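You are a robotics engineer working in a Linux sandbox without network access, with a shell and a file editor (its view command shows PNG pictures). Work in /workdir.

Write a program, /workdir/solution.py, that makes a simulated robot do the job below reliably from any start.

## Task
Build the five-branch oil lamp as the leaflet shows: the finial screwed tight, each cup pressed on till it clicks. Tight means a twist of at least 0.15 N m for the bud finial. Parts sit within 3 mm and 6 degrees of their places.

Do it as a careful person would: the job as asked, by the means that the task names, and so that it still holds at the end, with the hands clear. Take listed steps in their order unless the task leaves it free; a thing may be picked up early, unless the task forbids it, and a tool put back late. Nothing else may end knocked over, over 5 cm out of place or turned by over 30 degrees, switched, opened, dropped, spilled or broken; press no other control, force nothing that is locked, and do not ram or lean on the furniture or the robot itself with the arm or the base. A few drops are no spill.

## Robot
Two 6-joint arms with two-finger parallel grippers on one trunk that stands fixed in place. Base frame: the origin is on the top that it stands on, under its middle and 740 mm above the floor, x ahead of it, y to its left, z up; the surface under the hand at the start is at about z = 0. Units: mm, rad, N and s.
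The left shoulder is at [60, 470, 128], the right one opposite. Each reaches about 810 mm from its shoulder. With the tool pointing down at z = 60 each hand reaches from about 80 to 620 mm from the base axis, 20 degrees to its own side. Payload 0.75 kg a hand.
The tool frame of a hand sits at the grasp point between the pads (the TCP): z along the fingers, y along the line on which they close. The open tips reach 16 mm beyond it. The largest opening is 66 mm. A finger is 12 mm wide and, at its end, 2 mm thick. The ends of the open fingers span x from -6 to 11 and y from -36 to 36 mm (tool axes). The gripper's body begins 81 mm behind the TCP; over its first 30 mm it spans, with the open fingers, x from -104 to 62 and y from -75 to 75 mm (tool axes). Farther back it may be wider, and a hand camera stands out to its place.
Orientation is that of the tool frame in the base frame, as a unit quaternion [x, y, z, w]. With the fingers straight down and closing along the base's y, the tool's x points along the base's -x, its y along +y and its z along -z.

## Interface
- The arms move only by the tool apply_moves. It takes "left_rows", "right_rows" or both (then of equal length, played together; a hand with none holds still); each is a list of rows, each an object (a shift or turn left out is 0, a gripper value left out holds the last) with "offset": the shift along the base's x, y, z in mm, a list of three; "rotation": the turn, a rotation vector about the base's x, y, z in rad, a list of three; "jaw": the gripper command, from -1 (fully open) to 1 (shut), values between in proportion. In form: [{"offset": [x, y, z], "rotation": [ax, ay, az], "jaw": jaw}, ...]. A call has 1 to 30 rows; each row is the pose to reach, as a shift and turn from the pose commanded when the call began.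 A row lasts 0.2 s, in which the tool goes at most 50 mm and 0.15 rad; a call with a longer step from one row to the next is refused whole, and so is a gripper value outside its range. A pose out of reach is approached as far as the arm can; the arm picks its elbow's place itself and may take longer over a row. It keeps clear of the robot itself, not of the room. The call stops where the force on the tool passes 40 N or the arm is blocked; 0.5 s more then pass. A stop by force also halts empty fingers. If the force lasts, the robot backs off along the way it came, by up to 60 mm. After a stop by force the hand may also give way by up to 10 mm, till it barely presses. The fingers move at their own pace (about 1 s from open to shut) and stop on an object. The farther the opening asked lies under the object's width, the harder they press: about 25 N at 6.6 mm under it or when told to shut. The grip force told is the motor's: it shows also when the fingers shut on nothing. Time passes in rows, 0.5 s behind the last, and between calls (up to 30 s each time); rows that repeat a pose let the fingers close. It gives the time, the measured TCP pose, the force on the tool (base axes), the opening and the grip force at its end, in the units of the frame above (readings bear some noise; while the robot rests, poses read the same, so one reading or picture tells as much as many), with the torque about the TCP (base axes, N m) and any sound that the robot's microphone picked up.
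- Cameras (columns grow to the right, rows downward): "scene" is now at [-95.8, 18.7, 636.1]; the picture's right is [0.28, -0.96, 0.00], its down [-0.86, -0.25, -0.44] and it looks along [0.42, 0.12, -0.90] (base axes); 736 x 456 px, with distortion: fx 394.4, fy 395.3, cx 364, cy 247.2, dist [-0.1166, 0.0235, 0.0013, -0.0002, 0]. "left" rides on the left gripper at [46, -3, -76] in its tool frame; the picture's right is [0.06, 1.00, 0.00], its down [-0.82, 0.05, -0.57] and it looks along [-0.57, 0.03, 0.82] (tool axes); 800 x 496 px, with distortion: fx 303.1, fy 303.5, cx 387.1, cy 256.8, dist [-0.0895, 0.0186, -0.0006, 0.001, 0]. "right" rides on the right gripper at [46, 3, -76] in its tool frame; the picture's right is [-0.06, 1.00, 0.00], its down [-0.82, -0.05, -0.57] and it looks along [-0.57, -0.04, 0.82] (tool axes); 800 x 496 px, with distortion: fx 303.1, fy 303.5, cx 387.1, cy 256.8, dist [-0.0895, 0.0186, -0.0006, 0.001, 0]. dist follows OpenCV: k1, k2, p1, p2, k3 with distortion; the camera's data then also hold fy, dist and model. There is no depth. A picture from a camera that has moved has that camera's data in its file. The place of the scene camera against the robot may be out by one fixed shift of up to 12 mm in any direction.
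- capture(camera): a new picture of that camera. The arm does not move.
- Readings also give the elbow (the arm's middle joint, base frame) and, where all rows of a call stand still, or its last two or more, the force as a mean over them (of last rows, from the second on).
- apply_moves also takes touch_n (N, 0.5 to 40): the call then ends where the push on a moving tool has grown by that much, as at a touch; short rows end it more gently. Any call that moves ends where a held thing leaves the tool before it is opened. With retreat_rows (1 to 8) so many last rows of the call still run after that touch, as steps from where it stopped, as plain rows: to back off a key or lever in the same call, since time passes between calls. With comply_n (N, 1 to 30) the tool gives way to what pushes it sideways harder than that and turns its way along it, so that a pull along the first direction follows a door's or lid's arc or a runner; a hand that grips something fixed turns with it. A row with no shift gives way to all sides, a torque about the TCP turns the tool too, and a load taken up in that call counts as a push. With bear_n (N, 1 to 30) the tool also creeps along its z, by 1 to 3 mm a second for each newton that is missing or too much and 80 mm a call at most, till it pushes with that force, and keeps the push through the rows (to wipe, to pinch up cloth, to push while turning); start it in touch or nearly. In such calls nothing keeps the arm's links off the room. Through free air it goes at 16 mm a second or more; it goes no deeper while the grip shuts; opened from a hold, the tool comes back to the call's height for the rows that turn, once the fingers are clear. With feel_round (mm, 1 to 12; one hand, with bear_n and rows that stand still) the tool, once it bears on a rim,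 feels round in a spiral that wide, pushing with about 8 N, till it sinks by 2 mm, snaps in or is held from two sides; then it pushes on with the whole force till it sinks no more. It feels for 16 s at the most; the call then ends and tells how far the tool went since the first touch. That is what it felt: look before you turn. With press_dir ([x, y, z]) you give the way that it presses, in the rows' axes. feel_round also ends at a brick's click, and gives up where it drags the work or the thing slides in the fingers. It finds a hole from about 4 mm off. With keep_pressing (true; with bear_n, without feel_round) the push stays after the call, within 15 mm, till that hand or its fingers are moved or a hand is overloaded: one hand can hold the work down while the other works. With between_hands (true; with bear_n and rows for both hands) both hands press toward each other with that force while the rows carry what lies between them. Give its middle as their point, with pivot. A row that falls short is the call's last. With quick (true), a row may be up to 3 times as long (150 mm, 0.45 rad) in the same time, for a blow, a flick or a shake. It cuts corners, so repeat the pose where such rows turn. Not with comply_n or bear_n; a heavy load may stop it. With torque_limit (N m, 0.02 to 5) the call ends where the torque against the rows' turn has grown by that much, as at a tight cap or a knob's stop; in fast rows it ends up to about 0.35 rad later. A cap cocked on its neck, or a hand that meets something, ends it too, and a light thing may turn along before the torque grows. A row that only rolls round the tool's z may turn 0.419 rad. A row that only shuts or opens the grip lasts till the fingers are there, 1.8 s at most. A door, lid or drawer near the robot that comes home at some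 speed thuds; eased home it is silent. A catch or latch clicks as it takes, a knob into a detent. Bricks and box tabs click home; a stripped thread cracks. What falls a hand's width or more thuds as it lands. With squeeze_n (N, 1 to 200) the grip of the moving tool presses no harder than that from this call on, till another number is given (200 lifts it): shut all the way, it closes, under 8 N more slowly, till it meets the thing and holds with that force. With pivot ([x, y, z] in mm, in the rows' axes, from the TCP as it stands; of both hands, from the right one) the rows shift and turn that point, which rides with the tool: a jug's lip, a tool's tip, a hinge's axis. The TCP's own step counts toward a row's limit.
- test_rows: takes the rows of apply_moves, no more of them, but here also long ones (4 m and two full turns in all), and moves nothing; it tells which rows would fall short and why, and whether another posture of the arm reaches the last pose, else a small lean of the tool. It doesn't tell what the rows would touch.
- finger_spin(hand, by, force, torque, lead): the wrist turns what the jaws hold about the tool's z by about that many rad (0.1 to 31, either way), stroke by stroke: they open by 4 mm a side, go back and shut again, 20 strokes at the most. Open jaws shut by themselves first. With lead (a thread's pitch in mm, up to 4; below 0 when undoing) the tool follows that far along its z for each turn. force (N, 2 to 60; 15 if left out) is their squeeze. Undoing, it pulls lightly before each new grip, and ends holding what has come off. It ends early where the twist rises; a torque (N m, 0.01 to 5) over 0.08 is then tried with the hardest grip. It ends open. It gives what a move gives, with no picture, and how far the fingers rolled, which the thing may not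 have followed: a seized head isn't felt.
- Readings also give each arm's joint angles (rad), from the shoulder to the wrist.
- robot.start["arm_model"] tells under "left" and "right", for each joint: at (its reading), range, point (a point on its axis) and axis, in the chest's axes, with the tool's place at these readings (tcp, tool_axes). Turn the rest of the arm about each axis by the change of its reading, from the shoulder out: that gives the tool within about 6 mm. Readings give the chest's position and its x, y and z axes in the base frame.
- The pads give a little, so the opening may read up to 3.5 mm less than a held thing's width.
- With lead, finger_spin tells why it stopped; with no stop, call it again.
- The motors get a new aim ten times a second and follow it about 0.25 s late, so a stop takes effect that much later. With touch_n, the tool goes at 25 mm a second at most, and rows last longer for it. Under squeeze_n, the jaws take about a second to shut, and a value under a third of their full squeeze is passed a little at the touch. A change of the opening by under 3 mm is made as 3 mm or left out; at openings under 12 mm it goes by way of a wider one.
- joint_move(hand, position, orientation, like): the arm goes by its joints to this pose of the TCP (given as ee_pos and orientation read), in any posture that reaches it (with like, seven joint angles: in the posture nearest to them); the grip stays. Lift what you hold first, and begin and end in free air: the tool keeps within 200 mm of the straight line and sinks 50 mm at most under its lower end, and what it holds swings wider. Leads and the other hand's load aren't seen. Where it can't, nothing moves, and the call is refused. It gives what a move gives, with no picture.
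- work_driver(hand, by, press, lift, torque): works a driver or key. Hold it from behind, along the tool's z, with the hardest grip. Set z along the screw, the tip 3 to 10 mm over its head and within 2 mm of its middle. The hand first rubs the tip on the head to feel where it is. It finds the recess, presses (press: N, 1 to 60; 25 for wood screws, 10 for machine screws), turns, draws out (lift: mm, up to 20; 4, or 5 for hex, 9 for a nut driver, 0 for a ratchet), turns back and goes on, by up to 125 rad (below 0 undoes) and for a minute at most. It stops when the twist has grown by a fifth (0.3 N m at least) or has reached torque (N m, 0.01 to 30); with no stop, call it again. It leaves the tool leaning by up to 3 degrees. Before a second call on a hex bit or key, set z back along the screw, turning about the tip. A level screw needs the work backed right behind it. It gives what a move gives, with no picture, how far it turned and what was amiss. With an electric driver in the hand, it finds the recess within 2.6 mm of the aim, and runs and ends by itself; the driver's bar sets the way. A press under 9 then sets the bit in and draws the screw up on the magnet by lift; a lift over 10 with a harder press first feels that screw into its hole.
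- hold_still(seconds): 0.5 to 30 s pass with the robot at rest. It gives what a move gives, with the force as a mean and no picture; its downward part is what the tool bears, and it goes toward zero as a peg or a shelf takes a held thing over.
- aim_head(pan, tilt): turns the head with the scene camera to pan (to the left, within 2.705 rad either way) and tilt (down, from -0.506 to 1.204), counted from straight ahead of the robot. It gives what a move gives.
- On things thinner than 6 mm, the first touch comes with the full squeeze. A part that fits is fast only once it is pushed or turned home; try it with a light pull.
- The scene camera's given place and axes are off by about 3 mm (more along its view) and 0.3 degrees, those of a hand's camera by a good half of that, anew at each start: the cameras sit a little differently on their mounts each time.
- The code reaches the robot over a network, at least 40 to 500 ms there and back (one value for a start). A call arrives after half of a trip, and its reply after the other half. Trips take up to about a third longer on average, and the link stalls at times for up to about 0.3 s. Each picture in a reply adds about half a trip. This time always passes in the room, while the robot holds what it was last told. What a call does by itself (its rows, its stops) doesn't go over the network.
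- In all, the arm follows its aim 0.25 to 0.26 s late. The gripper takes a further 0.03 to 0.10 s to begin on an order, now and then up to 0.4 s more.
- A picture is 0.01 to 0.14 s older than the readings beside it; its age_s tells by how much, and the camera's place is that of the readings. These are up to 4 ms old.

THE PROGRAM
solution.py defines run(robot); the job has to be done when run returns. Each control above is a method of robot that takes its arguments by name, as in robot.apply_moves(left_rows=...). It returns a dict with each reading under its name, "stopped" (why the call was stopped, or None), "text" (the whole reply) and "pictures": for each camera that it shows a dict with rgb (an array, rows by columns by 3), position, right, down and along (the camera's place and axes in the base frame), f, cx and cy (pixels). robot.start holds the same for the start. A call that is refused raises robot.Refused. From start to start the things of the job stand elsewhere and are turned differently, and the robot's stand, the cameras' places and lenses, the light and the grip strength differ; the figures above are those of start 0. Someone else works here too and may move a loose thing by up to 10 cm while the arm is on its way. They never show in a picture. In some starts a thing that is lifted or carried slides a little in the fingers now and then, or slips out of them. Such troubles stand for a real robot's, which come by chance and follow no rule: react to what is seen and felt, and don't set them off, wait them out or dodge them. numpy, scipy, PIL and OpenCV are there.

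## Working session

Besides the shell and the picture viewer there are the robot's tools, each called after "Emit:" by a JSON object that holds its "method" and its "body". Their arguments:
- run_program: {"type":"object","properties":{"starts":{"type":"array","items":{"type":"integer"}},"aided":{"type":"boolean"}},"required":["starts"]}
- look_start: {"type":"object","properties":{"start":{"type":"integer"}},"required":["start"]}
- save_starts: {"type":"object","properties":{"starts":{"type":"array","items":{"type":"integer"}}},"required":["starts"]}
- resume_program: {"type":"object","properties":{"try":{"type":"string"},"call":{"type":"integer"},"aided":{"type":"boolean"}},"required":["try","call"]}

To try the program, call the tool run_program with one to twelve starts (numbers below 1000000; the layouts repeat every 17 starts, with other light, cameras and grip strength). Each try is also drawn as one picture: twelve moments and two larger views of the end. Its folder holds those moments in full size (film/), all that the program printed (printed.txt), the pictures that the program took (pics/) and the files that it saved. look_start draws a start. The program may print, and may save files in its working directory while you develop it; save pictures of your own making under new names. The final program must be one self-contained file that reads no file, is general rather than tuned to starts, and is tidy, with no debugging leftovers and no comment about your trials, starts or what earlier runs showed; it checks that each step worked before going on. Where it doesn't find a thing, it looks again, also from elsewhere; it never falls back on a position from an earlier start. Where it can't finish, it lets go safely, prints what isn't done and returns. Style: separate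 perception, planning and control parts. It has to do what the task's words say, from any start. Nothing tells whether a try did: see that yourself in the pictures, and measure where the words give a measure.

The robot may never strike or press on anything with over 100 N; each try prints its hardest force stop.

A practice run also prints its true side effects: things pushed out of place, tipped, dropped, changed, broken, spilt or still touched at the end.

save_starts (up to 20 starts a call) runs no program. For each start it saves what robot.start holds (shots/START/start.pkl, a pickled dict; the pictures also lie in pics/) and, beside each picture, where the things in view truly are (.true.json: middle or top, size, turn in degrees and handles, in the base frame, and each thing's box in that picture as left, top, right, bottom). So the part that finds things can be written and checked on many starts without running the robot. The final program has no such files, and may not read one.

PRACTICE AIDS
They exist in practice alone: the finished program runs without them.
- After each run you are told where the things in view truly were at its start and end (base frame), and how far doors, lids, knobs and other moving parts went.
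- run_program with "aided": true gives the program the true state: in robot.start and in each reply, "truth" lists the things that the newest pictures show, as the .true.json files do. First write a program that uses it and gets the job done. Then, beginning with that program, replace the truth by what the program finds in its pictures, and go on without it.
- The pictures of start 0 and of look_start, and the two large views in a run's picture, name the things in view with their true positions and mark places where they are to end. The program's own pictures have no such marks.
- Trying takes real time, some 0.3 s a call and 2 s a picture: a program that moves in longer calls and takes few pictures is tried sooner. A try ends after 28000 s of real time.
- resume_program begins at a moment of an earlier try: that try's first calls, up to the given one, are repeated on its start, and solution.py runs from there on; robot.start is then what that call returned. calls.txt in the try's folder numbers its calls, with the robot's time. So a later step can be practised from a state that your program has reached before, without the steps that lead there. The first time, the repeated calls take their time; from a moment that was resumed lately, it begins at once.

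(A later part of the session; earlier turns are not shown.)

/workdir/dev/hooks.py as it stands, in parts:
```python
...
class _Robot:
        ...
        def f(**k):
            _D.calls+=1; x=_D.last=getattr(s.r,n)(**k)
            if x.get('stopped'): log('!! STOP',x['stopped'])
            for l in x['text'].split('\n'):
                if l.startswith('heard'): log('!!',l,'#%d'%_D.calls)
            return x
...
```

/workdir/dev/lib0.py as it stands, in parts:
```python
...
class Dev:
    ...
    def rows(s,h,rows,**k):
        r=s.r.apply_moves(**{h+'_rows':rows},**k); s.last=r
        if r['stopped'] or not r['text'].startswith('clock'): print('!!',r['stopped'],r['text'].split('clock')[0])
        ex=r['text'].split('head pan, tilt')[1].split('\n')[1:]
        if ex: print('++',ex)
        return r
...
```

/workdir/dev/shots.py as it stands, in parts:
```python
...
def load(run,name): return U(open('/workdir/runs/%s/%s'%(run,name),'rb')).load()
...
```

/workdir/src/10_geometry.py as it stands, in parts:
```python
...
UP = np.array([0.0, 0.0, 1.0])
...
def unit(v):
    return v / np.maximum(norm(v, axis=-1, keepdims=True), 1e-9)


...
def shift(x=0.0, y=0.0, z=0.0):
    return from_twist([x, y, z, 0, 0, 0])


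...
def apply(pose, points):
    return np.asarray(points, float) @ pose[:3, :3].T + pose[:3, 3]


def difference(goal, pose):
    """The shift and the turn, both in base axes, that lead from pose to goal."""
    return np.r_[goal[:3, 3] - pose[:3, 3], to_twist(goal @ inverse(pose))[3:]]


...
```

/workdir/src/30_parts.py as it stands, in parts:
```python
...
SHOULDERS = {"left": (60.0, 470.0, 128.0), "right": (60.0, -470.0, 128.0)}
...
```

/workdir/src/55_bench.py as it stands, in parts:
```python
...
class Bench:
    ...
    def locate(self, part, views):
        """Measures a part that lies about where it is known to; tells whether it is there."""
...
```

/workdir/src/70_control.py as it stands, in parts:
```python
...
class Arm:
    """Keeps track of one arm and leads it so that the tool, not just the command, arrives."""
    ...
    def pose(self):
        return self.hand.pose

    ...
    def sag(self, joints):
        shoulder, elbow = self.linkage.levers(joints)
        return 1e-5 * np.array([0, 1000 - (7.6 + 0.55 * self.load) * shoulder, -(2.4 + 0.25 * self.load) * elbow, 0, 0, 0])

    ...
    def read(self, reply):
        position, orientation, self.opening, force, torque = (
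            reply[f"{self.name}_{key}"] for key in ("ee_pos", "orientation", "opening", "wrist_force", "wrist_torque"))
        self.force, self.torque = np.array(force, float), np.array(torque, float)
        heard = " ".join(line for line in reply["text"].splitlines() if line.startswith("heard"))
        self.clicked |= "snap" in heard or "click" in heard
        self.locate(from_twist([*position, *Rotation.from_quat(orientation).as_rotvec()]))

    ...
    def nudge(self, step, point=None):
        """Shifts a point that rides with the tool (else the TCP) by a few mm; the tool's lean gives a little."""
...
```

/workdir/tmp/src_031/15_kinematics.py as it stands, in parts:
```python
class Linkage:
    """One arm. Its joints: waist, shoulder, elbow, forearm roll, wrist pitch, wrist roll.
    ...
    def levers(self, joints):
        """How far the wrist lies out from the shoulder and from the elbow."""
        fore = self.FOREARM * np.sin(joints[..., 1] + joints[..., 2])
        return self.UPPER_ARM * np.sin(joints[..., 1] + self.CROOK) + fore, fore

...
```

```bash
cd /workdir/dev; cat > fric.py <<'E'
from shots import *
import re
np.set_printoptions(precision=2,suppress=True,linewidth=200)
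class A: pass
for run in sys.argv[1:]:
    R=load(run,'rec.pkl'); T=open('/workdir/runs/%s/trace.txt'%run).read()
    free=set(map(int,re.findall(r'\.(?:glide|swing) #(\d+)',T)))
    for name in SHOULDERS:
        L=Linkage(SHOULDERS[name]); r=[x for x in R if x['arm']==name]; rows=[]
        a=A(); a.linkage=L; a.load=0
        def jac(q,back): return np.array([difference(L.pose(q+1e-5*e)@shift(z=-back),L.pose(q)@shift(z=-back)) for e in np.eye(6)])/1e-5
        for p,x in zip(r,r[1:]):
            if x['n'] in free and not x['held']:
                q=x['q']; rows.append((x['q']-p['q'],x['aim']-Arm.sag(a,q)-q,np.r_[jac(q,200)[:3,:3]@x['F']/1e3,jac(q,0)[3:,3:]@x['T']],jac(q,0)[:,2]))
        d,lag,tau,lev=map(np.array,zip(*rows)); out=[]
        for j in range(6):
            ok=abs(d[:,j])>0.04; X=np.c_[np.sign(d[ok,j]),np.ones(ok.sum()),lev[ok,j]/100]
            c=np.linalg.lstsq(X,1e3*lag[ok,j],rcond=1e-3)[0]; t=np.linalg.lstsq(X,tau[ok,j],rcond=1e-3)[0]
            out.append('%4.1f(%4.1f %4.1f ~%.1f) %.2f'%(*c,np.std(1e3*lag[ok,j]-X@c),-t[0]))
        print(run[-7:],name[0],' | '.join(out))
E
python fric.py 036_start{0,5,6,8,13,16}
```

```text
_start0 l  4.0( 1.6 -0.0 ~4.2) 0.26 | 17.6( 4.9  1.5 ~6.2) 1.82 |  8.1( 0.0 -0.1 ~6.3) 1.09 |  1.2(-1.8  5.4 ~3.5) 0.04 |  3.4( 1.8 -0.7 ~5.7) 0.23 |  3.6(-0.0  0.0 ~5.4) 0.00
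_start0 r  2.3(-0.9  0.0 ~6.2) 0.16 | 18.0( 0.2  0.2 ~6.0) 1.78 |  4.2( 0.3 -0.8 ~12.8) 1.07 | -1.5(-1.5 12.3 ~3.4) 0.03 |  4.3( 0.3  2.8 ~7.7) 0.25 |  2.7(-0.4  0.0 ~5.5) 0.03
_start5 l  0.3( 0.2  0.0 ~4.8) 0.25 | 14.5( 5.4  0.7 ~5.5) 1.61 |  9.2(-5.1 -1.7 ~5.6) 1.43 |  2.1(-0.1  1.2 ~4.4) 0.07 |  3.6( 3.6 -1.3 ~4.5) 0.26 | -1.9(-2.1  0.0 ~6.3) 0.02
_start5 r  2.9(-1.0 -0.0 ~3.7) 0.19 | 14.4( 0.2 -0.6 ~5.8) 1.50 |  7.1( 0.7  0.6 ~6.1) 1.40 |  3.7( 1.7  0.9 ~3.3) 0.04 |  3.3( 1.8 -0.9 ~4.7) 0.24 |  1.6(-0.3  0.0 ~3.1) 0.02
_start6 l  2.7( 1.3 -0.0 ~4.5) 0.23 | 15.4( 5.0  1.0 ~7.6) 1.73 | 11.2(-5.1 -1.9 ~4.4) 1.25 |  1.7(-0.7  6.0 ~4.9) 0.08 |  4.2( 2.0 -0.4 ~5.3) 0.29 |  4.2( 0.7  0.0 ~6.8) 0.02
_start6 r  2.5(-1.4 -0.0 ~4.4) 0.19 | 15.3( 1.5 -0.1 ~6.7) 1.64 |  7.7(-4.3 -1.4 ~10.9) 1.20 |  2.9( 1.8  3.8 ~4.1) 0.03 |  3.6( 0.5  1.8 ~8.6) 0.21 |  1.2(-0.5  0.0 ~5.3) 0.02
_start8 l  2.4( 0.8 -0.0 ~14.7) 0.56 | 14.8( 1.4 -0.3 ~9.5) 1.92 |  6.6(-0.8 -0.3 ~8.0) 1.34 | -0.4(-1.8 10.6 ~5.3) 0.16 |  3.3( 1.3  0.2 ~6.7) 0.19 |  0.7(-2.2  0.0 ~14.5) 0.02
_start8 r  4.7(-1.0  0.0 ~5.6) 0.29 | 15.5(12.2  2.8 ~4.9) 1.62 |  4.0(-1.3  0.2 ~6.1) 1.15 |  3.3( 1.9 -1.3 ~6.5) 0.04 |  1.6( 1.4  0.5 ~5.4) 0.19 |  1.9(-2.4  0.0 ~8.2) 0.01
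start13 l  3.3( 0.6 -0.0 ~3.8) 0.29 | 15.2( 0.1 -0.3 ~4.5) 1.65 |  7.8( 1.1  0.5 ~5.8) 1.51 |  1.5(-1.0  3.5 ~3.6) 0.05 |  4.1( 1.6  1.5 ~4.5) 0.26 |  4.1( 1.0  0.0 ~5.7) 0.02
start13 r  4.1(-2.0 -0.0 ~4.2) 0.28 | 18.3( 3.6  0.5 ~5.2) 1.91 |  6.1( 3.9  2.2 ~6.0) 1.22 |  1.9( 1.3  2.4 ~4.1) 0.04 |  4.9( 2.7 -0.6 ~5.2) 0.22 |  0.5(-2.3  0.0 ~6.9) 0.02
start16 l  3.1( 0.4  0.0 ~4.3) 0.20 | 15.6(-1.3 -0.8 ~5.0) 1.63 |  8.0(-1.6 -0.4 ~5.4) 1.37 |  1.6(-0.7  5.9 ~4.0) 0.05 |  3.8( 1.6  0.5 ~4.4) 0.23 |  3.7(-0.2  0.0 ~6.0) 0.01
start16 r  3.5(-1.5  0.0 ~2.9) 0.22 | 18.0( 4.9  0.8 ~4.8) 1.72 |  7.5( 3.5  1.5 ~4.9) 1.19 |  3.3( 1.8  0.3 ~4.1) 0.06 |  5.8(-0.5  0.4 ~5.9) 0.29 |  1.1(-1.0  0.0 ~4.4) 0.03
```

```bash
cd /workdir/dev; cat > fric2.py <<'E'
from shots import *
import re
from scipy.optimize import least_squares
np.set_printoptions(precision=2,suppress=True,linewidth=200)
class A: pass
rows=[]
for run in sys.argv[1:]:
    R=load(run,'rec.pkl'); T=open('/workdir/runs/%s/trace.txt'%run).read()
    kind={int(n):k for k,n in re.findall(r'\.(glide|swing|nudge) #(\d+)',T)}
    gauge=set(n+k for n in map(int,re.findall(r'gauge #(\d+)',T)) for k in (3,5,7))|set(int(n) for n in re.findall(r'locate(?:_lamp)? v\d+ True.*\n *\.glide #(\d+)',T))
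    for name in SHOULDERS:
        L=Linkage(SHOULDERS[name]); r=[x for x in R if x['arm']==name]
        a=A(); a.linkage=L; a.load=0
        for o,p,x in zip(r,r[1:],r[2:]):
            if x['n'] in gauge and kind.get(x['n'])=='glide' and kind.get(p['n']) in('glide','swing'):
                f=lambda y:y['aim']-Arm.sag(a,y['q'])-y['q']
                rows.append((p['q']-o['q'],x['q']-p['q'],1e3*f(p),1e3*f(x),np.r_[L.levers(x['q'])]))
d0,d1,l0,l1,lev=map(np.array,zip(*rows)); rs=lambda e:1.48*np.median(abs(e))
for j in range(6):
    ok=(abs(d0[:,j])>0.015)&(abs(d1[:,j])>0.015); s0,s1=np.sign(d0[ok,j]),np.sign(d1[ok,j]); rev=s0!=s1; e=(l1-l0)[ok,j]
    f=np.median(e[rev]*s1[rev])/2
    c=np.polyfit(lev[ok][rev,int(j==2)],e[rev]*s1[rev]/2,1)
    print(j,ok.sum(),rev.sum(),'f %.1f'%f,c*[100,1],'abs f %.1f'%np.median(l1[ok,j]*s1),'abs res %.1f'%rs(l1[ok,j]-f*s1),'rel same %.1f'%rs(e[~rev]),'rel rev %.1f'%rs(e[rev]-2*f*s1[rev]),'corr %.2f'%np.corrcoef(l0[ok,j]-f*s0,l1[ok,j]-f*s1)[0,1])
E
python fric2.py 036_start{0,5,6,13,16}
```

```text
0 262 182 f 2.8 [-0.31  4.2 ] abs f 2.8 abs res 3.7 rel same 2.7 rel rev 2.6 corr 0.55
1 328 135 f 19.8 [3.45 4.43] abs f 17.1 abs res 7.1 rel same 3.2 rel rev 7.7 corr 0.54
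2 372 182 f 7.7 [0.61 6.11] abs f 7.8 abs res 5.4 rel same 5.1 rel rev 7.2 corr 0.37
3 211 107 f 1.9 [-0.25  2.75] abs f 1.4 abs res 3.9 rel same 3.9 rel rev 4.2 corr 0.43
4 368 142 f 4.7 [0.75 0.97] abs f 2.3 abs res 6.0 rel same 5.4 rel rev 7.5 corr 0.43
5 255 175 f 2.3 [-0.53  4.68] abs f 1.5 abs res 5.8 rel same 5.7 rel rev 5.5 corr 0.50
```

```bash
cd /workdir/dev; cat > sinks2.py <<'E'
from shots import *
import re
np.set_printoptions(precision=1,suppress=True,linewidth=250)
st=[]
for run in sys.argv[2:]:
    R={x['n']:x for x in load(run,'rec.pkl')}; T=open('/workdir/runs/%s/trace.txt'%run).read()
    for i,m in enumerate(re.finditer(r'sink #\d+.*\n((?: *\.nudge.*\n)+) *-> (\w+)',T)):
        what=T[T.rfind(' perform ',0,m.start()):].split()[4:6]
        ns=list(map(int,re.findall(r'#(\d+)',m[1]))); h=np.array([float(x.split()[2]) for x in re.findall(r' at \[([^\]]*)\]',m[1])]); P=[];Q=[]
        for n in [max(k for k in R if k<ns[0])]+ns:
            x=R[n]; L=Linkage(SHOULDERS[x['arm']]); pose=L.pose(x['q']); w=apply(pose,[0,0,-200])-L.shoulder; ax=np.cross(UP,unit(w*[1,1,0])); t=pose[:3,3]-L.shoulder
            P.append(np.cross(w,x['F'])@ax/(np.cross(w,UP)@ax)); Q.append(x['F'][2])
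        P,Q=np.array(P),np.array(Q); fr=np.r_[True,h>2]
        if fr.sum()>3: st.append([np.std(P[fr]),np.std(Q[fr]),np.std(P[fr][-3:]),np.std(Q[fr][-3:])])
        if i%int(sys.argv[1])==0: print(run[-3:],ns[0],what[1],m[2],'q1 %.1f'%x['q'][1],' '.join('%.1f:%.0f/%.0f'%z for z in zip(np.r_[99,h],P,Q)))
print(np.percentile(st,[50,90],axis=0))
E
python sinks2.py 5 036_start{0,5,6,13}
```

```text
rt0 56 stem True q1 0.4 99.0:-9/3 2.4:-9/2 2.3:-7/3 0.4:-8/3 -0.8:-7/2 -1.1:-8/2 -2.1:-7/3 -3.0:-8/2 -4.6:-8/2
rt0 271 finial True q1 0.5 99.0:-8/7 12.9:-7/7 11.3:-7/1 8.2:-7/6 3.2:-8/6 1.6:-6/7 0.9:-8/6 0.4:-6/6 -1.6:-7/6 -4.0:-6/5
rt0 579 branch True q1 0.5 99.0:2/-3 10.8:2/3 8.3:2/1 4.5:3/4 2.7:2/3 0.5:3/4 -1.0:1/3 -1.2:4/6
rt0 698 branch True q1 0.4 99.0:2/-3 12.1:3/2 9.3:3/1 5.4:3/4 3.5:2/2 3.0:2/2 1.4:2/3 -0.3:2/3 -1.1:3/4
rt5 62 stem True q1 0.2 99.0:0/4 10.2:1/3 7.2:-0/4 4.2:-0/3 1.1:-1/3 0.5:-2/3 -1.3:-1/2 -1.9:-1/3 -2.3:-1/3 -3.9:1/4 -7.4:-1/3
rt5 250 finial False q1 0.4 99.0:-5/6 -4.2:-8/-5 -4.1:-5/2 -4.3:-1/11 -4.2:0/10 -4.2:2/12 -4.2:3/14
rt5 547 branch True q1 0.1 99.0:5/-3 -3.7:5/-0 -4.4:9/7 -5.8:11/9 -7.4:10/8 -11.7:8/7 -14.6:9/7
rt5 676 branch False q1 0.1 99.0:2/-4 -8.2:5/4 -11.6:7/6 -13.0:8/7 -14.2:15/13
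rt5 864 branch False q1 0.3 99.0:4/4 2.0:3/3 0.7:3/3 0.5:8/8 0.5:12/13
rt5 1049 branch True q1 0.3 99.0:2/3 2.7:4/4 0.8:3/3 -0.1:2/2 -1.5:2/2
rt5 1201 branch True q1 0.8 99.0:2/-3 10.2:1/-3 6.3:1/4 6.2:3/4 -0.1:1/2 -0.3:1/-2 -0.4:1/1 -1.4:3/7
rt5 1385 branch False q1 0.9 99.0:2/-5 9.2:2/-5 8.5:2/4 3.5:0/3 0.7:1/-2 0.6:2/4 0.2:2/4 -0.7:5/10
rt6 54 stem True q1 0.3 99.0:-8/4 9.8:-7/4 9.9:-5/0 7.1:-6/4 4.5:-6/2 0.6:-5/1 0.1:-7/2 -0.9:-4/6 -1.0:-4/3 -1.1:-1/7 -1.2:0/8 -4.0:-5/3 -4.3:-3/3
rt6 249 finial False q1 0.4 99.0:1/9 -3.6:1/10 -3.6:1/10 -3.6:2/11
rt6 548 branch False q1 0.3 99.0:-6/-1 -5.3:-6/-1 -6.3:-5/-0 -10.2:-6/-1 -12.8:-5/-2 -13.3:-2/3 -13.4:1/5 -13.6:2/4 -13.7:5/8
rt6 711 branch False q1 0.1 99.0:4/3 11.4:3/4 7.8:4/5 2.6:2/3 2.4:2/4 1.8:3/4 0.6:2/3 -0.7:9/9
rt6 848 branch False q1 0.5 99.0:-6/-1 -8.9:-4/1 -9.3:-2/2 -12.7:-2/2 -14.2:-1/3
rt6 990 cup True q1 0.1 99.0:4/5 5.3:3/4 2.8:4/5 1.5:3/4 -0.3:2/3 -0.8:3/4 -4.3:2/4
t13 56 stem True q1 0.2 99.0:-7/4 8.4:-8/4 5.9:-7/4 2.4:-8/4 2.4:-6/2 1.7:-7/3 1.1:-6/4 0.5:-7/3 -1.4:-6/4 -3.6:-7/3 -4.8:-7/3
t13 249 finial False q1 0.3 99.0:-7/5 9.3:-6/6 4.7:-6/5 4.0:-6/4 1.8:-6/4 1.0:-6/6 1.0:-5/7 1.0:-4/-0 1.0:-4/4 0.9:-3/8 0.4:-2/8 0.4:-1/9 0.3:-1/10 0.3:-2/6 0.4:-4/2 0.4:-3/4 0.3:-1/8 0.2:-0/10 0.1:1/11
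t13 320 finial False q1 0.3 99.0:-1/-9 7.5:1/-2 5.3:-0/-1 2.8:0/4 2.4:1/-2 2.0:0/2 0.7:1/4 -1.1:1/5 -1.9:5/9 -2.2:7/15
t13 401 finial False q1 0.3 99.0:5/9 -3.4:7/15
t13 685 branch True q1 0.8 99.0:-5/-1 1.0:-6/-2 0.6:-6/-2 0.6:-5/-2 -0.8:-6/-2
t13 822 branch False q1 0.6 99.0:2/-3 7.1:4/1 7.2:2/3 3.9:3/4 0.8:2/3 0.5:2/3 -0.4:2/0 -0.5:1/-0 -0.7:3/3 -0.9:3/1 -0.9:11/12
t13 993 branch True q1 0.3 99.0:3/3 4.1:3/3 2.0:2/2 1.2:3/3 0.2:4/4 -1.3:6/7
t13 1123 branch False q1 -0.1 99.0:3/-3 9.7:3/1 9.6:3/4 7.4:2/3 2.9:1/3 1.6:2/4 0.9:3/5 0.4:5/8
t13 1275 branch False q1 0.6 99.0:-5/3 7.8:-5/2 5.4:-5/2 4.2:-5/1 3.3:-5/2 2.9:-3/2 0.4:-5/2 0.3:-2/5 0.3:-2/3 -0.9:-4/1 -0.9:-3/4 -0.9:-4/4 -0.9:-3/-0 -0.7:-4/0 -0.7:-3/2 -0.7:-2/4 -0.7:-1/7
t13 1441 branch False q1 0.6 99.0:-5/-6 -9.6:-1/3 -11.0:-1/4 -13.1:0/6 -13.4:2/8 -14.3:4/10
t13 1684 cup True q1 0.7 99.0:-6/2 5.6:-5/2 5.7:-5/-1 1.3:-5/2 0.8:-5/-3 1.8:-5/-0 0.4:-5/0 0.6:-4/0 -0.8:-5/2 -0.7:-5/2 -0.8:-4/2 -2.9:-5/1 -2.7:-4/1 -2.4:-4/2 -2.5:-4/1 -4.3:-4/2
[[0.7 1.9 0.6 0.8]
 [1.1 4.4 1.  3.2]]
```

```bash
cd /workdir; ls; wc -l src/*; cat dev/case.py; cat build.py
```

```text
build.py
dev
old
pics
runs
shots
solution.py
src
start0
tmp
   115 src/10_geometry.py
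    68 src/15_kinematics.py
   271 src/20_solids.py
    88 src/30_parts.py
   271 src/40_vision.py
   211 src/50_finding.py
   229 src/55_bench.py
    69 src/60_grips.py
   329 src/65_planning.py
   184 src/70_control.py
   100 src/75_scout.py
   115 src/80_porter.py
   182 src/85_fitter.py
   117 src/90_job.py
  2349 total
RESUME=('036_start6',453,'plug')
def resumed(job,obj,name,a):
    move=a[0]; arm,seat=move.arm,move.station.seat
    def see():
        job.bench.track(arm.held,arm.look()); return apply(arm.held.world,-13*UP)
    obj.poise(arm,seat.world@shift(z=20)); obj.check_hold(arm)
    for off in [(-0.6,-0.7),(-0.6,-1.5),(-0.6,1.2),(0.6,-0.5),(-1.6,-0.5)]:
        log('OFFSET',off); st=0
        for _ in range(14):
            tip=see(); miss=apply(seat.world,[*off,0])-tip; h=-miss[2]
            if h<-3 or (h<0.5 and arm.force[2]>7): break
            arm.nudge([*0.6*miss[:2],-np.clip(h/2,0.8,2)*(norm(miss[:2])<0.6+0.4*max(h,0) or h<-0.7)],tip)
        print(off,apply(inverse(seat.world),tip))
        for _ in range(4):
            arm.nudge(3*UP,tip)
            if apply(arm.held.world,-13*UP)[2]>seat.world[2,3]+1.5: break
import glob,sys
s='\n\n'.join(open(f).read() for f in sorted(glob.glob('/workdir/src/*.py')))
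if 'final' not in sys.argv:
    s='import os\nos.environ["OMP_NUM_THREADS"]=os.environ["OPENBLAS_NUM_THREADS"]="1"\n'+s+open('/workdir/dev/hooks.py').read().replace("exec(open('/workdir/dev/case.py').read())",open('/workdir/dev/case.py').read())
open('/workdir/solution.py','w').write(s); exec(compile(s,'solution.py','exec'),{}); print(s.count('\n'),'lines')
```

```bash
cd /workdir; cat src/70_control.py src/80_porter.py
```

```text
# ======================================================================================
# Control, part 1: driving one soft arm
# ======================================================================================


class Setback(Exception):
    """A step did not go as meant; it may be tried again after a fresh look."""


class Arm:
    """Keeps track of one arm and leads it so that the tool, not just the command, arrives."""

    ROW_SHIFT, ROW_TURN, MOST_ROWS = 40.0, 0.135, 30
    BREAKAWAY = 0.0008  # the joint motion that is worth taking up the whole of a joint's friction for
    LEAST_DRAG, MOST_DRAG = 2.0, 10.0  # the upward force that the joints' friction feigns on the way down
    THINNEST = 4.0  # fingers that shut farther than this are empty
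    SMOOTH_JOINTS = [0, 2, 4]  # the others stick too much for small steps

    def __init__(self, robot, name):
        self.robot, self.name = robot, name
        self.linkage = self.nominal = Linkage(SHOULDERS[name])
        self.hand, self.held, self.drag = Frame(np.eye(4)), None, self.LEAST_DRAG
        self.shut = self.clicked = False
        self.read(robot.start)
        self.aim = self.joints + self.sag(self.joints)
        self.linkage = Linkage(SHOULDERS[name], inverse(self.pose) @ camera_pose(robot.start["pictures"][name]))
        self.parking = self.nominal.posture(0, 250, 290)

    @property
    def pose(self):
        return self.hand.pose

    @property
    def parked(self):
        return abs(self.joints - self.parking).max() < 0.1

    @property
    def squeezing(self):
        return self.shut and self.opening > self.THINNEST

    @property
    def lag(self):
        """How far each joint's command lies beyond what merely bears the arm's weight."""
        return self.aim - self.sag(self.joints) - self.joints

    @property
    def load(self):
        return WEIGHTS[self.held.shape] if self.held else 0.0

    @property
    def pressure(self):
        """About how hard the tool bears down, beyond the drag of the joints."""
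        return self.force[2] + self.load - self.drag

    def load_bodies(self):
        return [Body(self.held.shape, self.held.world)] if self.held else []

    def sag(self, joints):
        shoulder, elbow = self.linkage.levers(joints)
        return 1e-5 * np.array([0, 1000 - (7.6 + 0.55 * self.load) * shoulder, -(2.4 + 0.25 * self.load) * elbow, 0, 0, 0])

    def friction(self, joints):
        """The lag that each joint can be trusted to bear without moving."""
        return 0.00085 * np.array([1, 2.5 + 0.04 * self.linkage.levers(joints)[0], 6, 1, 1, 1])

    def excess(self):
        """The part of the lag that friction does not account for."""
        friction = self.friction(self.joints)
        return self.lag - np.clip(self.lag, -friction, friction)

    def locate(self, measured_pose):
        self.joints = self.nominal.joints(measured_pose)
        self.hand.pose = self.linkage.pose(self.joints)

    def read(self, reply):
        position, orientation, self.opening, force, torque = (
            reply[f"{self.name}_{key}"] for key in ("ee_pos", "orientation", "opening", "wrist_force", "wrist_torque"))
        self.force, self.torque = np.array(force, float), np.array(torque, float)
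        heard = " ".join(line for line in reply["text"].splitlines() if line.startswith("heard"))
        self.clicked |= "snap" in heard or "click" in heard
        self.locate(from_twist([*position, *Rotation.from_quat(orientation).as_rotvec()]))

    def look(self):
        picture = self.robot.capture(camera=self.name)["pictures"][self.name]
        self.locate(camera_pose(picture) @ inverse(self.linkage.mount))
        view = View(picture, self.linkage.camera(self.joints))
        view.screens = arm_bodies(self.linkage, self.joints, self.opening)[3:]
        for finger in view.screens:
            finger.attach(view)
        return view

    def send(self, aims, opening=None):
        """Commands the joint angles one after the other, splitting steps that are too long for one row."""
        rows = [self.aim]
        for aim in aims:
            step = difference(self.nominal.pose(aim), self.nominal.pose(rows[-1]))
            count = int(max(norm(step[:3]) / 47, norm(step[3:]) / 0.144)) + 1
            rows.extend(np.linspace(rows[-1], aim, count + 1)[1:])
        for first in range(1, len(rows), self.MOST_ROWS):
            self.play(rows[first:first + self.MOST_ROWS], opening)

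    def play(self, aims, opening):
        begin = self.nominal.pose(self.aim)
        steps = [difference(self.nominal.pose(aim), begin).tolist() for aim in aims]
        rows = [{"offset": step[:3], "rotation": step[3:]} for step in steps]
        if opening is not None:
            rows[0]["jaw"] = float(np.clip(1 - 2 * opening / OPEN, -1, 1))
            self.shut = opening == 0
        reply = self.robot.apply_moves(**{f"{self.name}_rows": rows})
        self.read(reply)
        self.aim = self.joints if reply["stopped"] else aims[-1]
        if self.held and not self.squeezing:
            name, self.held = self.held.shape.name, None
            raise Setback(f"the {name} slipped out of the fingers")
        if reply["stopped"]:
            raise Setback(reply["stopped"])

    def anchor(self):
        """Commands the present aim outright; rows only add steps to it, and a stop leaves it unknown."""
        pose = self.nominal.pose(self.aim)
        with suppress(self.robot.Refused):
            self.read(self.robot.joint_move(hand=self.name, position=pose[:3, 3].tolist(),
                                            orientation=Rotation.from_matrix(pose[:3, :3]).as_quat().tolist()))

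    def follow(self, path, opening=None):
        """Leads the joints along the path; the command runs ahead by what sag and friction take."""
        lag, before, aims = self.lag - self.excess(), self.joints, []
        for joints in path:
            friction = self.friction(joints)
            lag = np.clip(lag + friction * (joints - before) / self.BREAKAWAY, -friction, friction)
            aims.append(joints + self.sag(joints) + lag)
            before = joints
        self.send(aims, opening)

    def swing(self, goal, opening=None):
        """Moves straight in joint space through free air, easing in and out."""
        probes = [self.linkage.pose(joints) for joints in np.linspace(self.joints, goal, 9)]
        steps = np.array([difference(after, before) for before, after in zip(probes, probes[1:])])
        rows = 8 * max(norm(steps[:, :3], axis=1).max() / self.ROW_SHIFT,
                       norm(steps[:, 3:], axis=1).max() / self.ROW_TURN)
        shares = np.cumsum([0.5] + [1] * int(max(rows - 0.3, 0)) + [0.6, 0.2, 0])
        self.follow(self.joints + np.outer(shares / shares[-1], goal - self.joints), opening)
        self.aim = self.aim - self.excess()

    def glide(self, goal, pace=15.0):
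        """Moves the tool on a straight line, by so many mm a row."""
        step = difference(goal, self.pose)
        if norm(step[3:]) < 0.005:
            step[3:] = 0
        count = int(max(norm(step[:3]) / pace, norm(step[3:]) / self.ROW_TURN)) + 1
        shares = np.minimum(np.arange(1, count + 2) / count, 1)
        self.follow(self.linkage.joints(np.array([displaced(self.pose, share * step) for share in shares])))

    def nudge(self, step, point=None):
        """Shifts a point that rides with the tool (else the TCP) by a few mm; the tool's lean gives a little."""
        local = np.zeros(3) if point is None else apply(inverse(self.pose), point)
        axes = np.eye(6)[self.SMOOTH_JOINTS]
        rates = np.array([apply(self.linkage.pose(self.joints + 1e-4 * axis), local) - apply(self.pose, local)
                          for axis in axes]) / 1e-4
        aim = self.aim + np.linalg.solve(rates @ rates.T + 100 * np.eye(3), rates @ step) @ axes
        self.send([aim, aim])

    def push(self, step):
        """Shifts the command, whatever the tool does: against something the push grows with it."""
        aim = self.nominal.joints(shift(*step) @ self.nominal.pose(self.aim))
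        self.send([aim, aim])

    def roll(self, angle):
        count = int(abs(angle) / self.ROW_TURN) + 1
        self.send(self.aim + np.outer(np.arange(1, count + 1) / count, [0, 0, 0, 0, 0, angle]))

    def trim(self, goal, sideways=1.2, upward=1.5):
        """Takes out what is left of the way to the goal."""
        for _ in range(6):
            miss = difference(goal, self.pose)[:3]
            if norm(miss[:2]) < sideways and abs(miss[2]) < upward:
                return
            if norm(miss) > 5:
                self.glide(goal, 5)
            else:
                self.nudge(0.8 * miss)

    def grip(self, opening):
        self.send([self.aim], opening)
# ======================================================================================
# Control, part 3: carrying parts
# ======================================================================================


class Porter(Scout):
    def close_in(self, move):
        """Brings the hand to a part, looking at the part on the way."""
        arm, part, grip = move.arm, move.part, move.grip
        part.pose = part.pose @ move.spin
        self.park(other for other in self.arms if other is not arm)
        self.travel(arm, arm.linkage.joints(part.world @ grip.pose @ shift(z=-grip.approach)), grip.opening)
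        views, self.bench.witnesses = [], []
        for way in (0.3 * grip.approach, 0):
            views.append(arm.look())
            if not (self.bench.locate_lamp(views, part) if part.parent else self.bench.locate(part, views)):
                self.bench.lose(part, views[-1])
                raise Setback(f"the {part.shape.name} is not where it was")
            arm.glide(shift(z=1) @ part.world @ grip.pose @ shift(z=-way), 4 + way / 2)
        arm.trim(part.world @ grip.pose)

    def grasp(self, move):
        move.arm.grip(0)
        if abs(move.arm.opening - move.grip.width + 1) > 3.5:
            move.arm.grip(move.grip.opening)
            raise Setback(f"the fingers did not get hold of the {move.part.shape.name}")

    def pick(self, move):
        arm, part, grip = move.arm, move.part, move.grip
        self.close_in(move)
        self.grasp(move)
        pads = shift(*PAD)  # they square the part up, but for what lies in their own plane
        left = to_twist(inverse(arm.pose @ pads) @ part.world @ grip.pose @ pads) * [1, 0, 1, 0, 1, 0]
        part.attach(arm.hand, arm.pose @ pads @ from_twist(left) @ inverse(grip.pose @ pads))
        self.bench.loose.remove(part)
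        arm.held = part
        arm.glide(shift(z=50) @ arm.pose, 10)
        self.check_hold(arm)

    def check_hold(self, arm, view=None):
        if not self.bench.locate_held(arm.held, view or arm.look()):
            raise Setback(f"the {arm.held.shape.name} does not show in the hand as it should")

    def carry(self, arm, station):
        """Brings what the arm holds into the free air at a station."""
        arm.drag = arm.LEAST_DRAG
        self.travel(arm, arm.linkage.joints(shift(*station.lead) @ station.pose @ inverse(arm.held.pose)))

    def sink(self, arm, tip, mouth, depth, sideways=0.7, force=5.5):
        """Lowers the tip of what is held in small steps to so far under the mouth; False if it meets something."""
        for _ in range(30):
            point = apply(arm.held.world, tip)
            miss, height = (mouth - point)[:2], (point - mouth)[2]
            if height < -depth:
                return True
            if height > 2:
                arm.drag = min(arm.drag + max(arm.pressure, 0), arm.MOST_DRAG)
            if arm.pressure > force:
                return False
            steering = height > -1.5
            down = np.clip(abs(height) / 2, 1.2, 3) * (not steering or norm(miss) < sideways + 0.4 * max(height, 0))
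            arm.nudge([*(0.7 * miss * steering), -max(down, 0.3)], point)
        return False

    def release(self, arm, opening, way=APPROACH):
        """Opens the fingers; what they held must have been given its new place."""
        arm.held = None
        arm.grip(opening)
        self.withdraw(arm, way)

    def set_down(self, arm, station, opening):
        part, middle = arm.held, apply(station.pose, arm.held.shape.middle)
        self.carry(arm, station)
        if self.bench.locate_held(part, arm.look()):
            arm.glide(shift(z=6) @ station.pose @ inverse(part.pose), 8)
        self.sink(arm, part.shape.middle, middle, 0.3, sideways=4)
        part.attach(None, shift(*(part.middle - middle)[:2]) @ station.pose)
        self.bench.loose.append(part)
        self.release(arm, opening)
        self.bench.locate(part, [arm.look()])

    def put_away(self, arm):
        station = self.planner.place_for_load(arm)
        if station is None:
            raise Setback(f"there is no place to set the {arm.held.shape.name} down")
        self.set_down(arm, station, min(arm.opening + 20, OPEN))

    def slide_foot(self, move):
        arm, foot = move.arm, move.part
        self.close_in(move)
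        self.grasp(move)
        step = (move.station.pose - foot.world)[:2, 3]
        goal, begin = shift(*step) @ arm.pose, arm.pose
        for _ in range(int(norm(step) / 2) + 2):
            left = difference(goal, arm.pose)[:2]
            if left @ unit(step) < 2:
                break
            arm.push([*(unit(left) * min(norm(left), 8)), 0])
        arm.glide(arm.pose)
        foot.pose = shift(*difference(arm.pose, begin)[:2]) @ foot.pose
        self.release(arm, move.grip.opening)
        if not self.bench.locate(foot, [arm.look()]):
            raise Setback("the foot did not come along")

    def retreat(self):
        """After a setback, brings each hand into free air: up with what it carries, else open and back."""
        for arm in self.arms:
            if arm.held and not arm.parked:
                arm.grip(0)
                x, y, z = (arm.held.world - self.bench.foot.world)[:3, 3]
                arm.glide(shift(z=max(35, (ROD_TOP + 25 - z) * (np.hypot(x, y) < 8))) @ arm.pose, 8)
            elif not arm.parked:
                if arm.squeezing:
                    arm.grip(min(arm.opening + 18, OPEN))
                self.withdraw(arm)
```

```bash
cd /workdir; cat src/85_fitter.py src/90_job.py
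```

```text
# ======================================================================================
# Control, part 4: mounting parts and fastening them
# ======================================================================================


class Fitter(Porter):
    STROKE = 2.36  # the wrist rolls this far to either side
    # The finial is tight once the twist, which reads about 0.04 N m high, averages this over so many readings.
    TIGHT = ((0.3, 1), (0.24, 3), (0.2, 8))
    HARDEST_PRESS = 32.0
    MOST_STALLS, MOST_SWIVEL = 9, 0.09  # a tenon is set anew after so many idle steps, or such a turn in the fingers

    def gauge(self, arm, station):
        """Measures the seat from three places side by side, and then what is held."""
        room, middle, views = self.planner.room(arm), shift(*station.lead) @ station.pose @ inverse(arm.held.pose), []
        for side in (1, -1):
            across = side * middle[:3, 1]
            arm.glide(shift(*across * room.free_way(middle, across, 40, arm.opening, arm.held, margin=8)) @ middle)
            views.append(arm.look())
            views[-1].screens += arm.load_bodies()
        arm.glide(middle)
        views.append(arm.look())
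        self.check_hold(arm, views[-1])
        views[-1].screens += arm.load_bodies()
        bearer = station.seat.parent
        if not self.bench.locate_lamp(views, bearer):
            self.bench.lose(bearer, views[-1])
            raise Setback("the lamp is not where it was")
        if bearer.shape is BRANCH and not self.bench.confirm(bearer, views):
            raise Setback("a branch has left its socket")

    def poise(self, arm, pose):
        """Holds the part in a pose; one that is round keeps its turn about its axis."""
        if arm.held.shape is not BRANCH:
            pose = pose @ turn(z=heading((inverse(pose) @ arm.held.world)[:3, 0]))
        arm.glide(pose @ inverse(arm.held.pose), 6)

    def check_room(self, move):
        arm = move.arm
        if not self.planner.room(arm).allows(move.station.pose @ inverse(arm.held.pose), move.grip.opening, margin=0):
            raise Setback(f"the {arm.held.shape.name} has slid too far in the fingers")

    def enter(self, arm, mouth, depth):
        """Sets the hole in the held part's underside over a peg whose top is at the mouth (a pose)."""
        ahead = unit(arm.pose[:3, 0] * [1, 1, 0])
        for along, across in ((0, 0), (1.3, 0), (-1.3, 0), (0, 1.3), (0, -1.3), (2.6, 0), (-2.6, 0)):
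            self.poise(arm, mouth @ shift(z=10))
            self.check_hold(arm)
            if self.sink(arm, np.zeros(3), mouth[:3, 3] + along * ahead + across * np.cross(UP, ahead), depth):
                self.check_hold(arm)
                if (mouth - arm.held.world)[2, 3] > depth - 1:
                    return
        raise Setback(f"the {arm.held.shape.name} does not go on")

    def leave(self, move, height=0.0):
        """Lets go of the part on its seat."""
        part, seat = move.part, move.station.seat
        part.attach(seat, seat.world @ from_twist([0, 0, height, 0, 0, heading((inverse(seat.world) @ part.world)[:, 0])]))
        self.bench.mount(part)
        self.release(move.arm, move.grip.opening, FASTENING.get(part.shape, [move.grip])[0].approach)

    def inspect(self, move):
        views = [move.arm.look()]
        if not (self.bench.locate_lamp(views, move.part) & self.bench.confirm(move.part, views)):
            raise Setback(f"the {move.part.shape.name} does not sit in its place")

    def stack(self, move):
        """Threads a part onto the rod and leads it down as far as the hand can go."""
        arm, part, seat = move.arm, move.part, move.station.seat
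        self.enter(arm, self.bench.foot.world @ shift(z=ROD_TOP), 4)
        height = (part.world - seat.world)[2, 3]
        lowest = max(height - self.planner.room(arm).free_way(arm.pose, -UP, height, move.grip.opening, margin=2), 3)
        for stride in (8, 14, 22, 32, 42, 50):
            height = max(height - stride, lowest)
            self.poise(arm, seat.world @ shift(z=height))
            if height <= lowest:
                break
        self.leave(move)
        self.inspect(move)

    def start_thread(self, move):
        arm, top = move.arm, self.bench.foot.world @ shift(z=ROD_TOP)
        self.enter(arm, top, 3)
        self.sink(arm, np.zeros(3), top[:3, 3], 8)
        self.stroke(arm, [])
        self.leave(move, height=5)

    def stroke(self, arm, twists):
        """Rolls the wrist to the end of its way, noting the twists; tells whether the finial came tight."""
        while arm.joints[5] < self.STROKE - 0.06:
            arm.roll(min(0.12 if twists and twists[-1] > 0.1 else 0.4, self.STROKE + 0.04 - arm.joints[5]))
            twists.append(abs(arm.torque[2]))
            if any(sum(twists[-count:]) > count * limit for limit, count in self.TIGHT):
                return True
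        return False

    def screw(self, move):
        arm, finial, twists = move.arm, move.part, []
        for _ in range(13):
            arm.roll(-FINIAL.period * round((arm.joints[5] + self.STROKE) / FINIAL.period))
            arm.trim(shift(*(finial.world @ move.grip.pose - arm.pose)[:3, 3]) @ arm.pose, 0.7, 2)
            self.grasp(move)
            tight = self.stroke(arm, twists)
            height = 0 if tight else max(finial.pose[2, 3] - 0.7, 0)
            finial.pose = shift(z=height) @ turn(z=heading((inverse(finial.parent.world) @ arm.pose @ inverse(move.grip.pose))[:, 0]))
            arm.grip(move.grip.opening)
            if tight:
                return True
        return False

    def feed(self, arm, seat):
        """Leads the tenon down into its socket, with a look before each step; tells whether it came home."""
        branch, hold, lowest, stalls = arm.held, arm.held.pose, np.inf, 0
        while stalls < self.MOST_STALLS and norm(difference(branch.pose, hold)[3:]) < self.MOST_SWIVEL:
            view = arm.look()
            self.bench.track(branch, view)
            tip = apply(branch.world, -TENON_LENGTH * UP)
            miss = seat.world[:3, 3] - tip
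            height = -miss[2]
            stalls, lowest = (0, height) if height < lowest - 0.4 else (stalls + 1, lowest)
            if height < 0.5 + min(0.5 * stalls, 1) - TENON_LENGTH:
                return True
            if height > -3.5:
                stir = 0.12 * stalls * apply(turn(z=2.4 * stalls), [1, 0, 0])
                down = np.clip(height / 2, 1, 3) if norm(miss[:2]) < 1 + 0.4 * max(height, 0) else -0.5 * (height < 0.7)
                arm.nudge([*(0.7 * miss + stir)[:2], -down], tip)
            else:
                arm.nudge(-np.clip(height + TENON_LENGTH, 1, 2.5) * UP, tip)
        return False

    def plug(self, move):
        arm, seat = move.arm, move.station.seat
        for _ in range(3):
            self.poise(arm, seat.world @ shift(z=TENON_LENGTH + 9))
            self.check_hold(arm)
            if self.feed(arm, seat):
                self.leave(move)
                return self.inspect(move)
            arm.glide(shift(z=TENON_LENGTH + 9 + (seat.world - move.part.world)[2, 3]) @ arm.pose, 6)
            self.check_hold(arm)
            self.check_room(move)
        raise Setback("the tenon does not go in")

    def set_cup(self, move):
        arm, top = move.arm, move.station.seat.world @ shift(z=PIN_TOP - PIN_SEAT)
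        self.enter(arm, top, 3)
        self.leave(move, height=1)

    def press(self, move):
        """Pushes a cup home with the tips of the shut fingers on its floor; tells whether it clicked."""
        arm = move.arm
        for _ in range(24):
            if arm.clicked or arm.force[2] > self.HARDEST_PRESS:
                break
            arm.push(-2.0 * UP)
        return arm.clicked

    def fasten(self, move):
        part = move.part
        self.bench.unfastened[part] += 1
        self.close_in(move)
        if self.screw(move) if part.shape is FINIAL else self.press(move):
            del self.bench.unfastened[part]
        self.withdraw(move.arm)
        if part.shape is CUP:
            self.inspect(move)

    def perform(self, move):
        """Picks a part up and sets it down or mounts it."""
        arm, shape, station = move.arm, move.part.shape, move.station
        self.pick(move)
        if station.seat is None:
            return self.set_down(arm, station, move.grip.opening)
        if shape is FINIAL:
            roll = arm.linkage.joints(station.pose @ move.grip.pose)[5]
            station = station._replace(pose=station.pose @ turn(z=roll + self.STROKE))
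        for hand in self.arms:
            hand.clicked = False
        self.carry(arm, station)
        self.gauge(arm, station)
        self.check_room(move)
        {FINIAL: self.start_thread, BRANCH: self.plug, CUP: self.set_cup}.get(shape, self.stack)(move)
# ======================================================================================
# The job
# ======================================================================================


class Job:
    """Builds the lamp in the leaflet's order; every step begins with a fresh look at how things stand."""

    PATIENCE = 16  # steps in a row that may leave the lamp as it was
    MOST_SLIDES, MOST_FASTENINGS = 3, 4

    def __init__(self, robot):
        self.fitter = Fitter(robot)
        self.bench, self.planner = self.fitter.bench, self.fitter.planner
        self.setbacks = (Setback, robot.Refused)
        self.upset = self.finished = False
        self.slides = 0

    def attempt(self, action):
        try:
            if self.upset:
                self.fitter.retreat()
            self.upset = False
            action()
        except self.setbacks as setback:
            print(f"Setback: {setback}")
            self.upset = True
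        return not self.upset

    def make(self, skill, move):
        """Carries a move out; a way to hold the part that fails comes dearer the next time."""
        try:
            skill(move)
        except Setback:
            self.planner.grudges[move.arm, move.grip] += 0.5
            raise

    def empty_hands(self):
        for arm in self.fitter.arms:
            if arm.held:
                self.fitter.take_stock()
                self.fitter.put_away(arm)
        self.fitter.take_stock()

    def step(self):
        bench = self.bench
        if not self.fitter.surveyed:
            self.fitter.survey()
        self.empty_hands()
        shape = FOOT if bench.lamp_lost else bench.next_shape()
        if shape is FOOT or not self.fasten():
            if shape is None:
                self.finished = self.fitter.check_lamp()
            elif not bench.lying(shape):
                self.fitter.search(shape)
            elif not self.arrange(shape):
                self.mount(shape)
                self.fasten()

    def fasten(self):
        """Screws tight or presses home what is only set on so far; tells whether there was such a part."""
        for part, tries in self.bench.unfastened.items():
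            if tries < self.MOST_FASTENINGS and (move := self.planner.reach(part, FASTENING[part.shape])):
                self.make(self.fitter.fasten, move)
                return True
        return False

    def arrange(self, shape):
        """Brings the bare foot within easy reach, and parts out from under the branches to come."""
        bench, planner, moves = self.bench, self.planner, ()
        if shape is BULB and self.slides < self.MOST_SLIDES:
            step, blocking = planner.best_stand()
            track = [Body(FOOT, shift(*share * step) @ bench.foot.world) for share in (0.5, 1)]
            moves = (planner.move_aside(part, track) for part in blocking)
            if step.any() and not blocking and (move := planner.reach(bench.foot, GRIPS[FOOT], step)):
                self.slides += 1
                self.make(self.fitter.slide_foot, move)
                return True
        elif shape is BRANCH:
            moves = map(planner.move_aside, filter(planner.is_shut_in, bench.loose))
        if move := next(filter(None, moves), None):
            self.make(self.fitter.perform, move)
        return bool(move)

    def mount(self, shape):
        """Brings a part of that shape one move nearer to its seat, or else clears the room round one."""
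        bench, planner = self.bench, self.planner
        parts = sorted(bench.lying(shape), key=lambda part: norm(part.middle - bench.foot.middle))
        neighbours = [body for body in bench.loose if any(0 < norm(body.middle - part.middle) < 100 for part in parts)]
        move = next(filter(None, chain(map(planner.next_move, parts), map(planner.move_aside, neighbours))), None)
        if not move:
            raise Setback(f"there is no way to bring a {shape.name} to its place")
        self.make(self.fitter.perform, move)

    def work(self):
        built = idle = 0
        while not self.finished and idle < self.PATIENCE:
            self.attempt(self.step)
            idle += 1
            if len(self.bench.lamp) > built:
                built, idle = len(self.bench.lamp), 0
                self.planner.grudges.clear()
        for _ in range(3):
            if self.finished or self.attempt(self.empty_hands):
                break

    def report(self):
        undone = [f"{shape.name} not mounted" for shape in self.bench.kit_without(self.bench.lamp)]
        undone += [f"{part.shape.name} not {'tight' if part.shape is FINIAL else 'heard to click'}"
                   for part in self.bench.unfastened]
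        print("Not done: " + ", ".join(undone) if undone else "The lamp is built.")


def run(robot):
    job = Job(robot)
    job.work()
    job.report()
```

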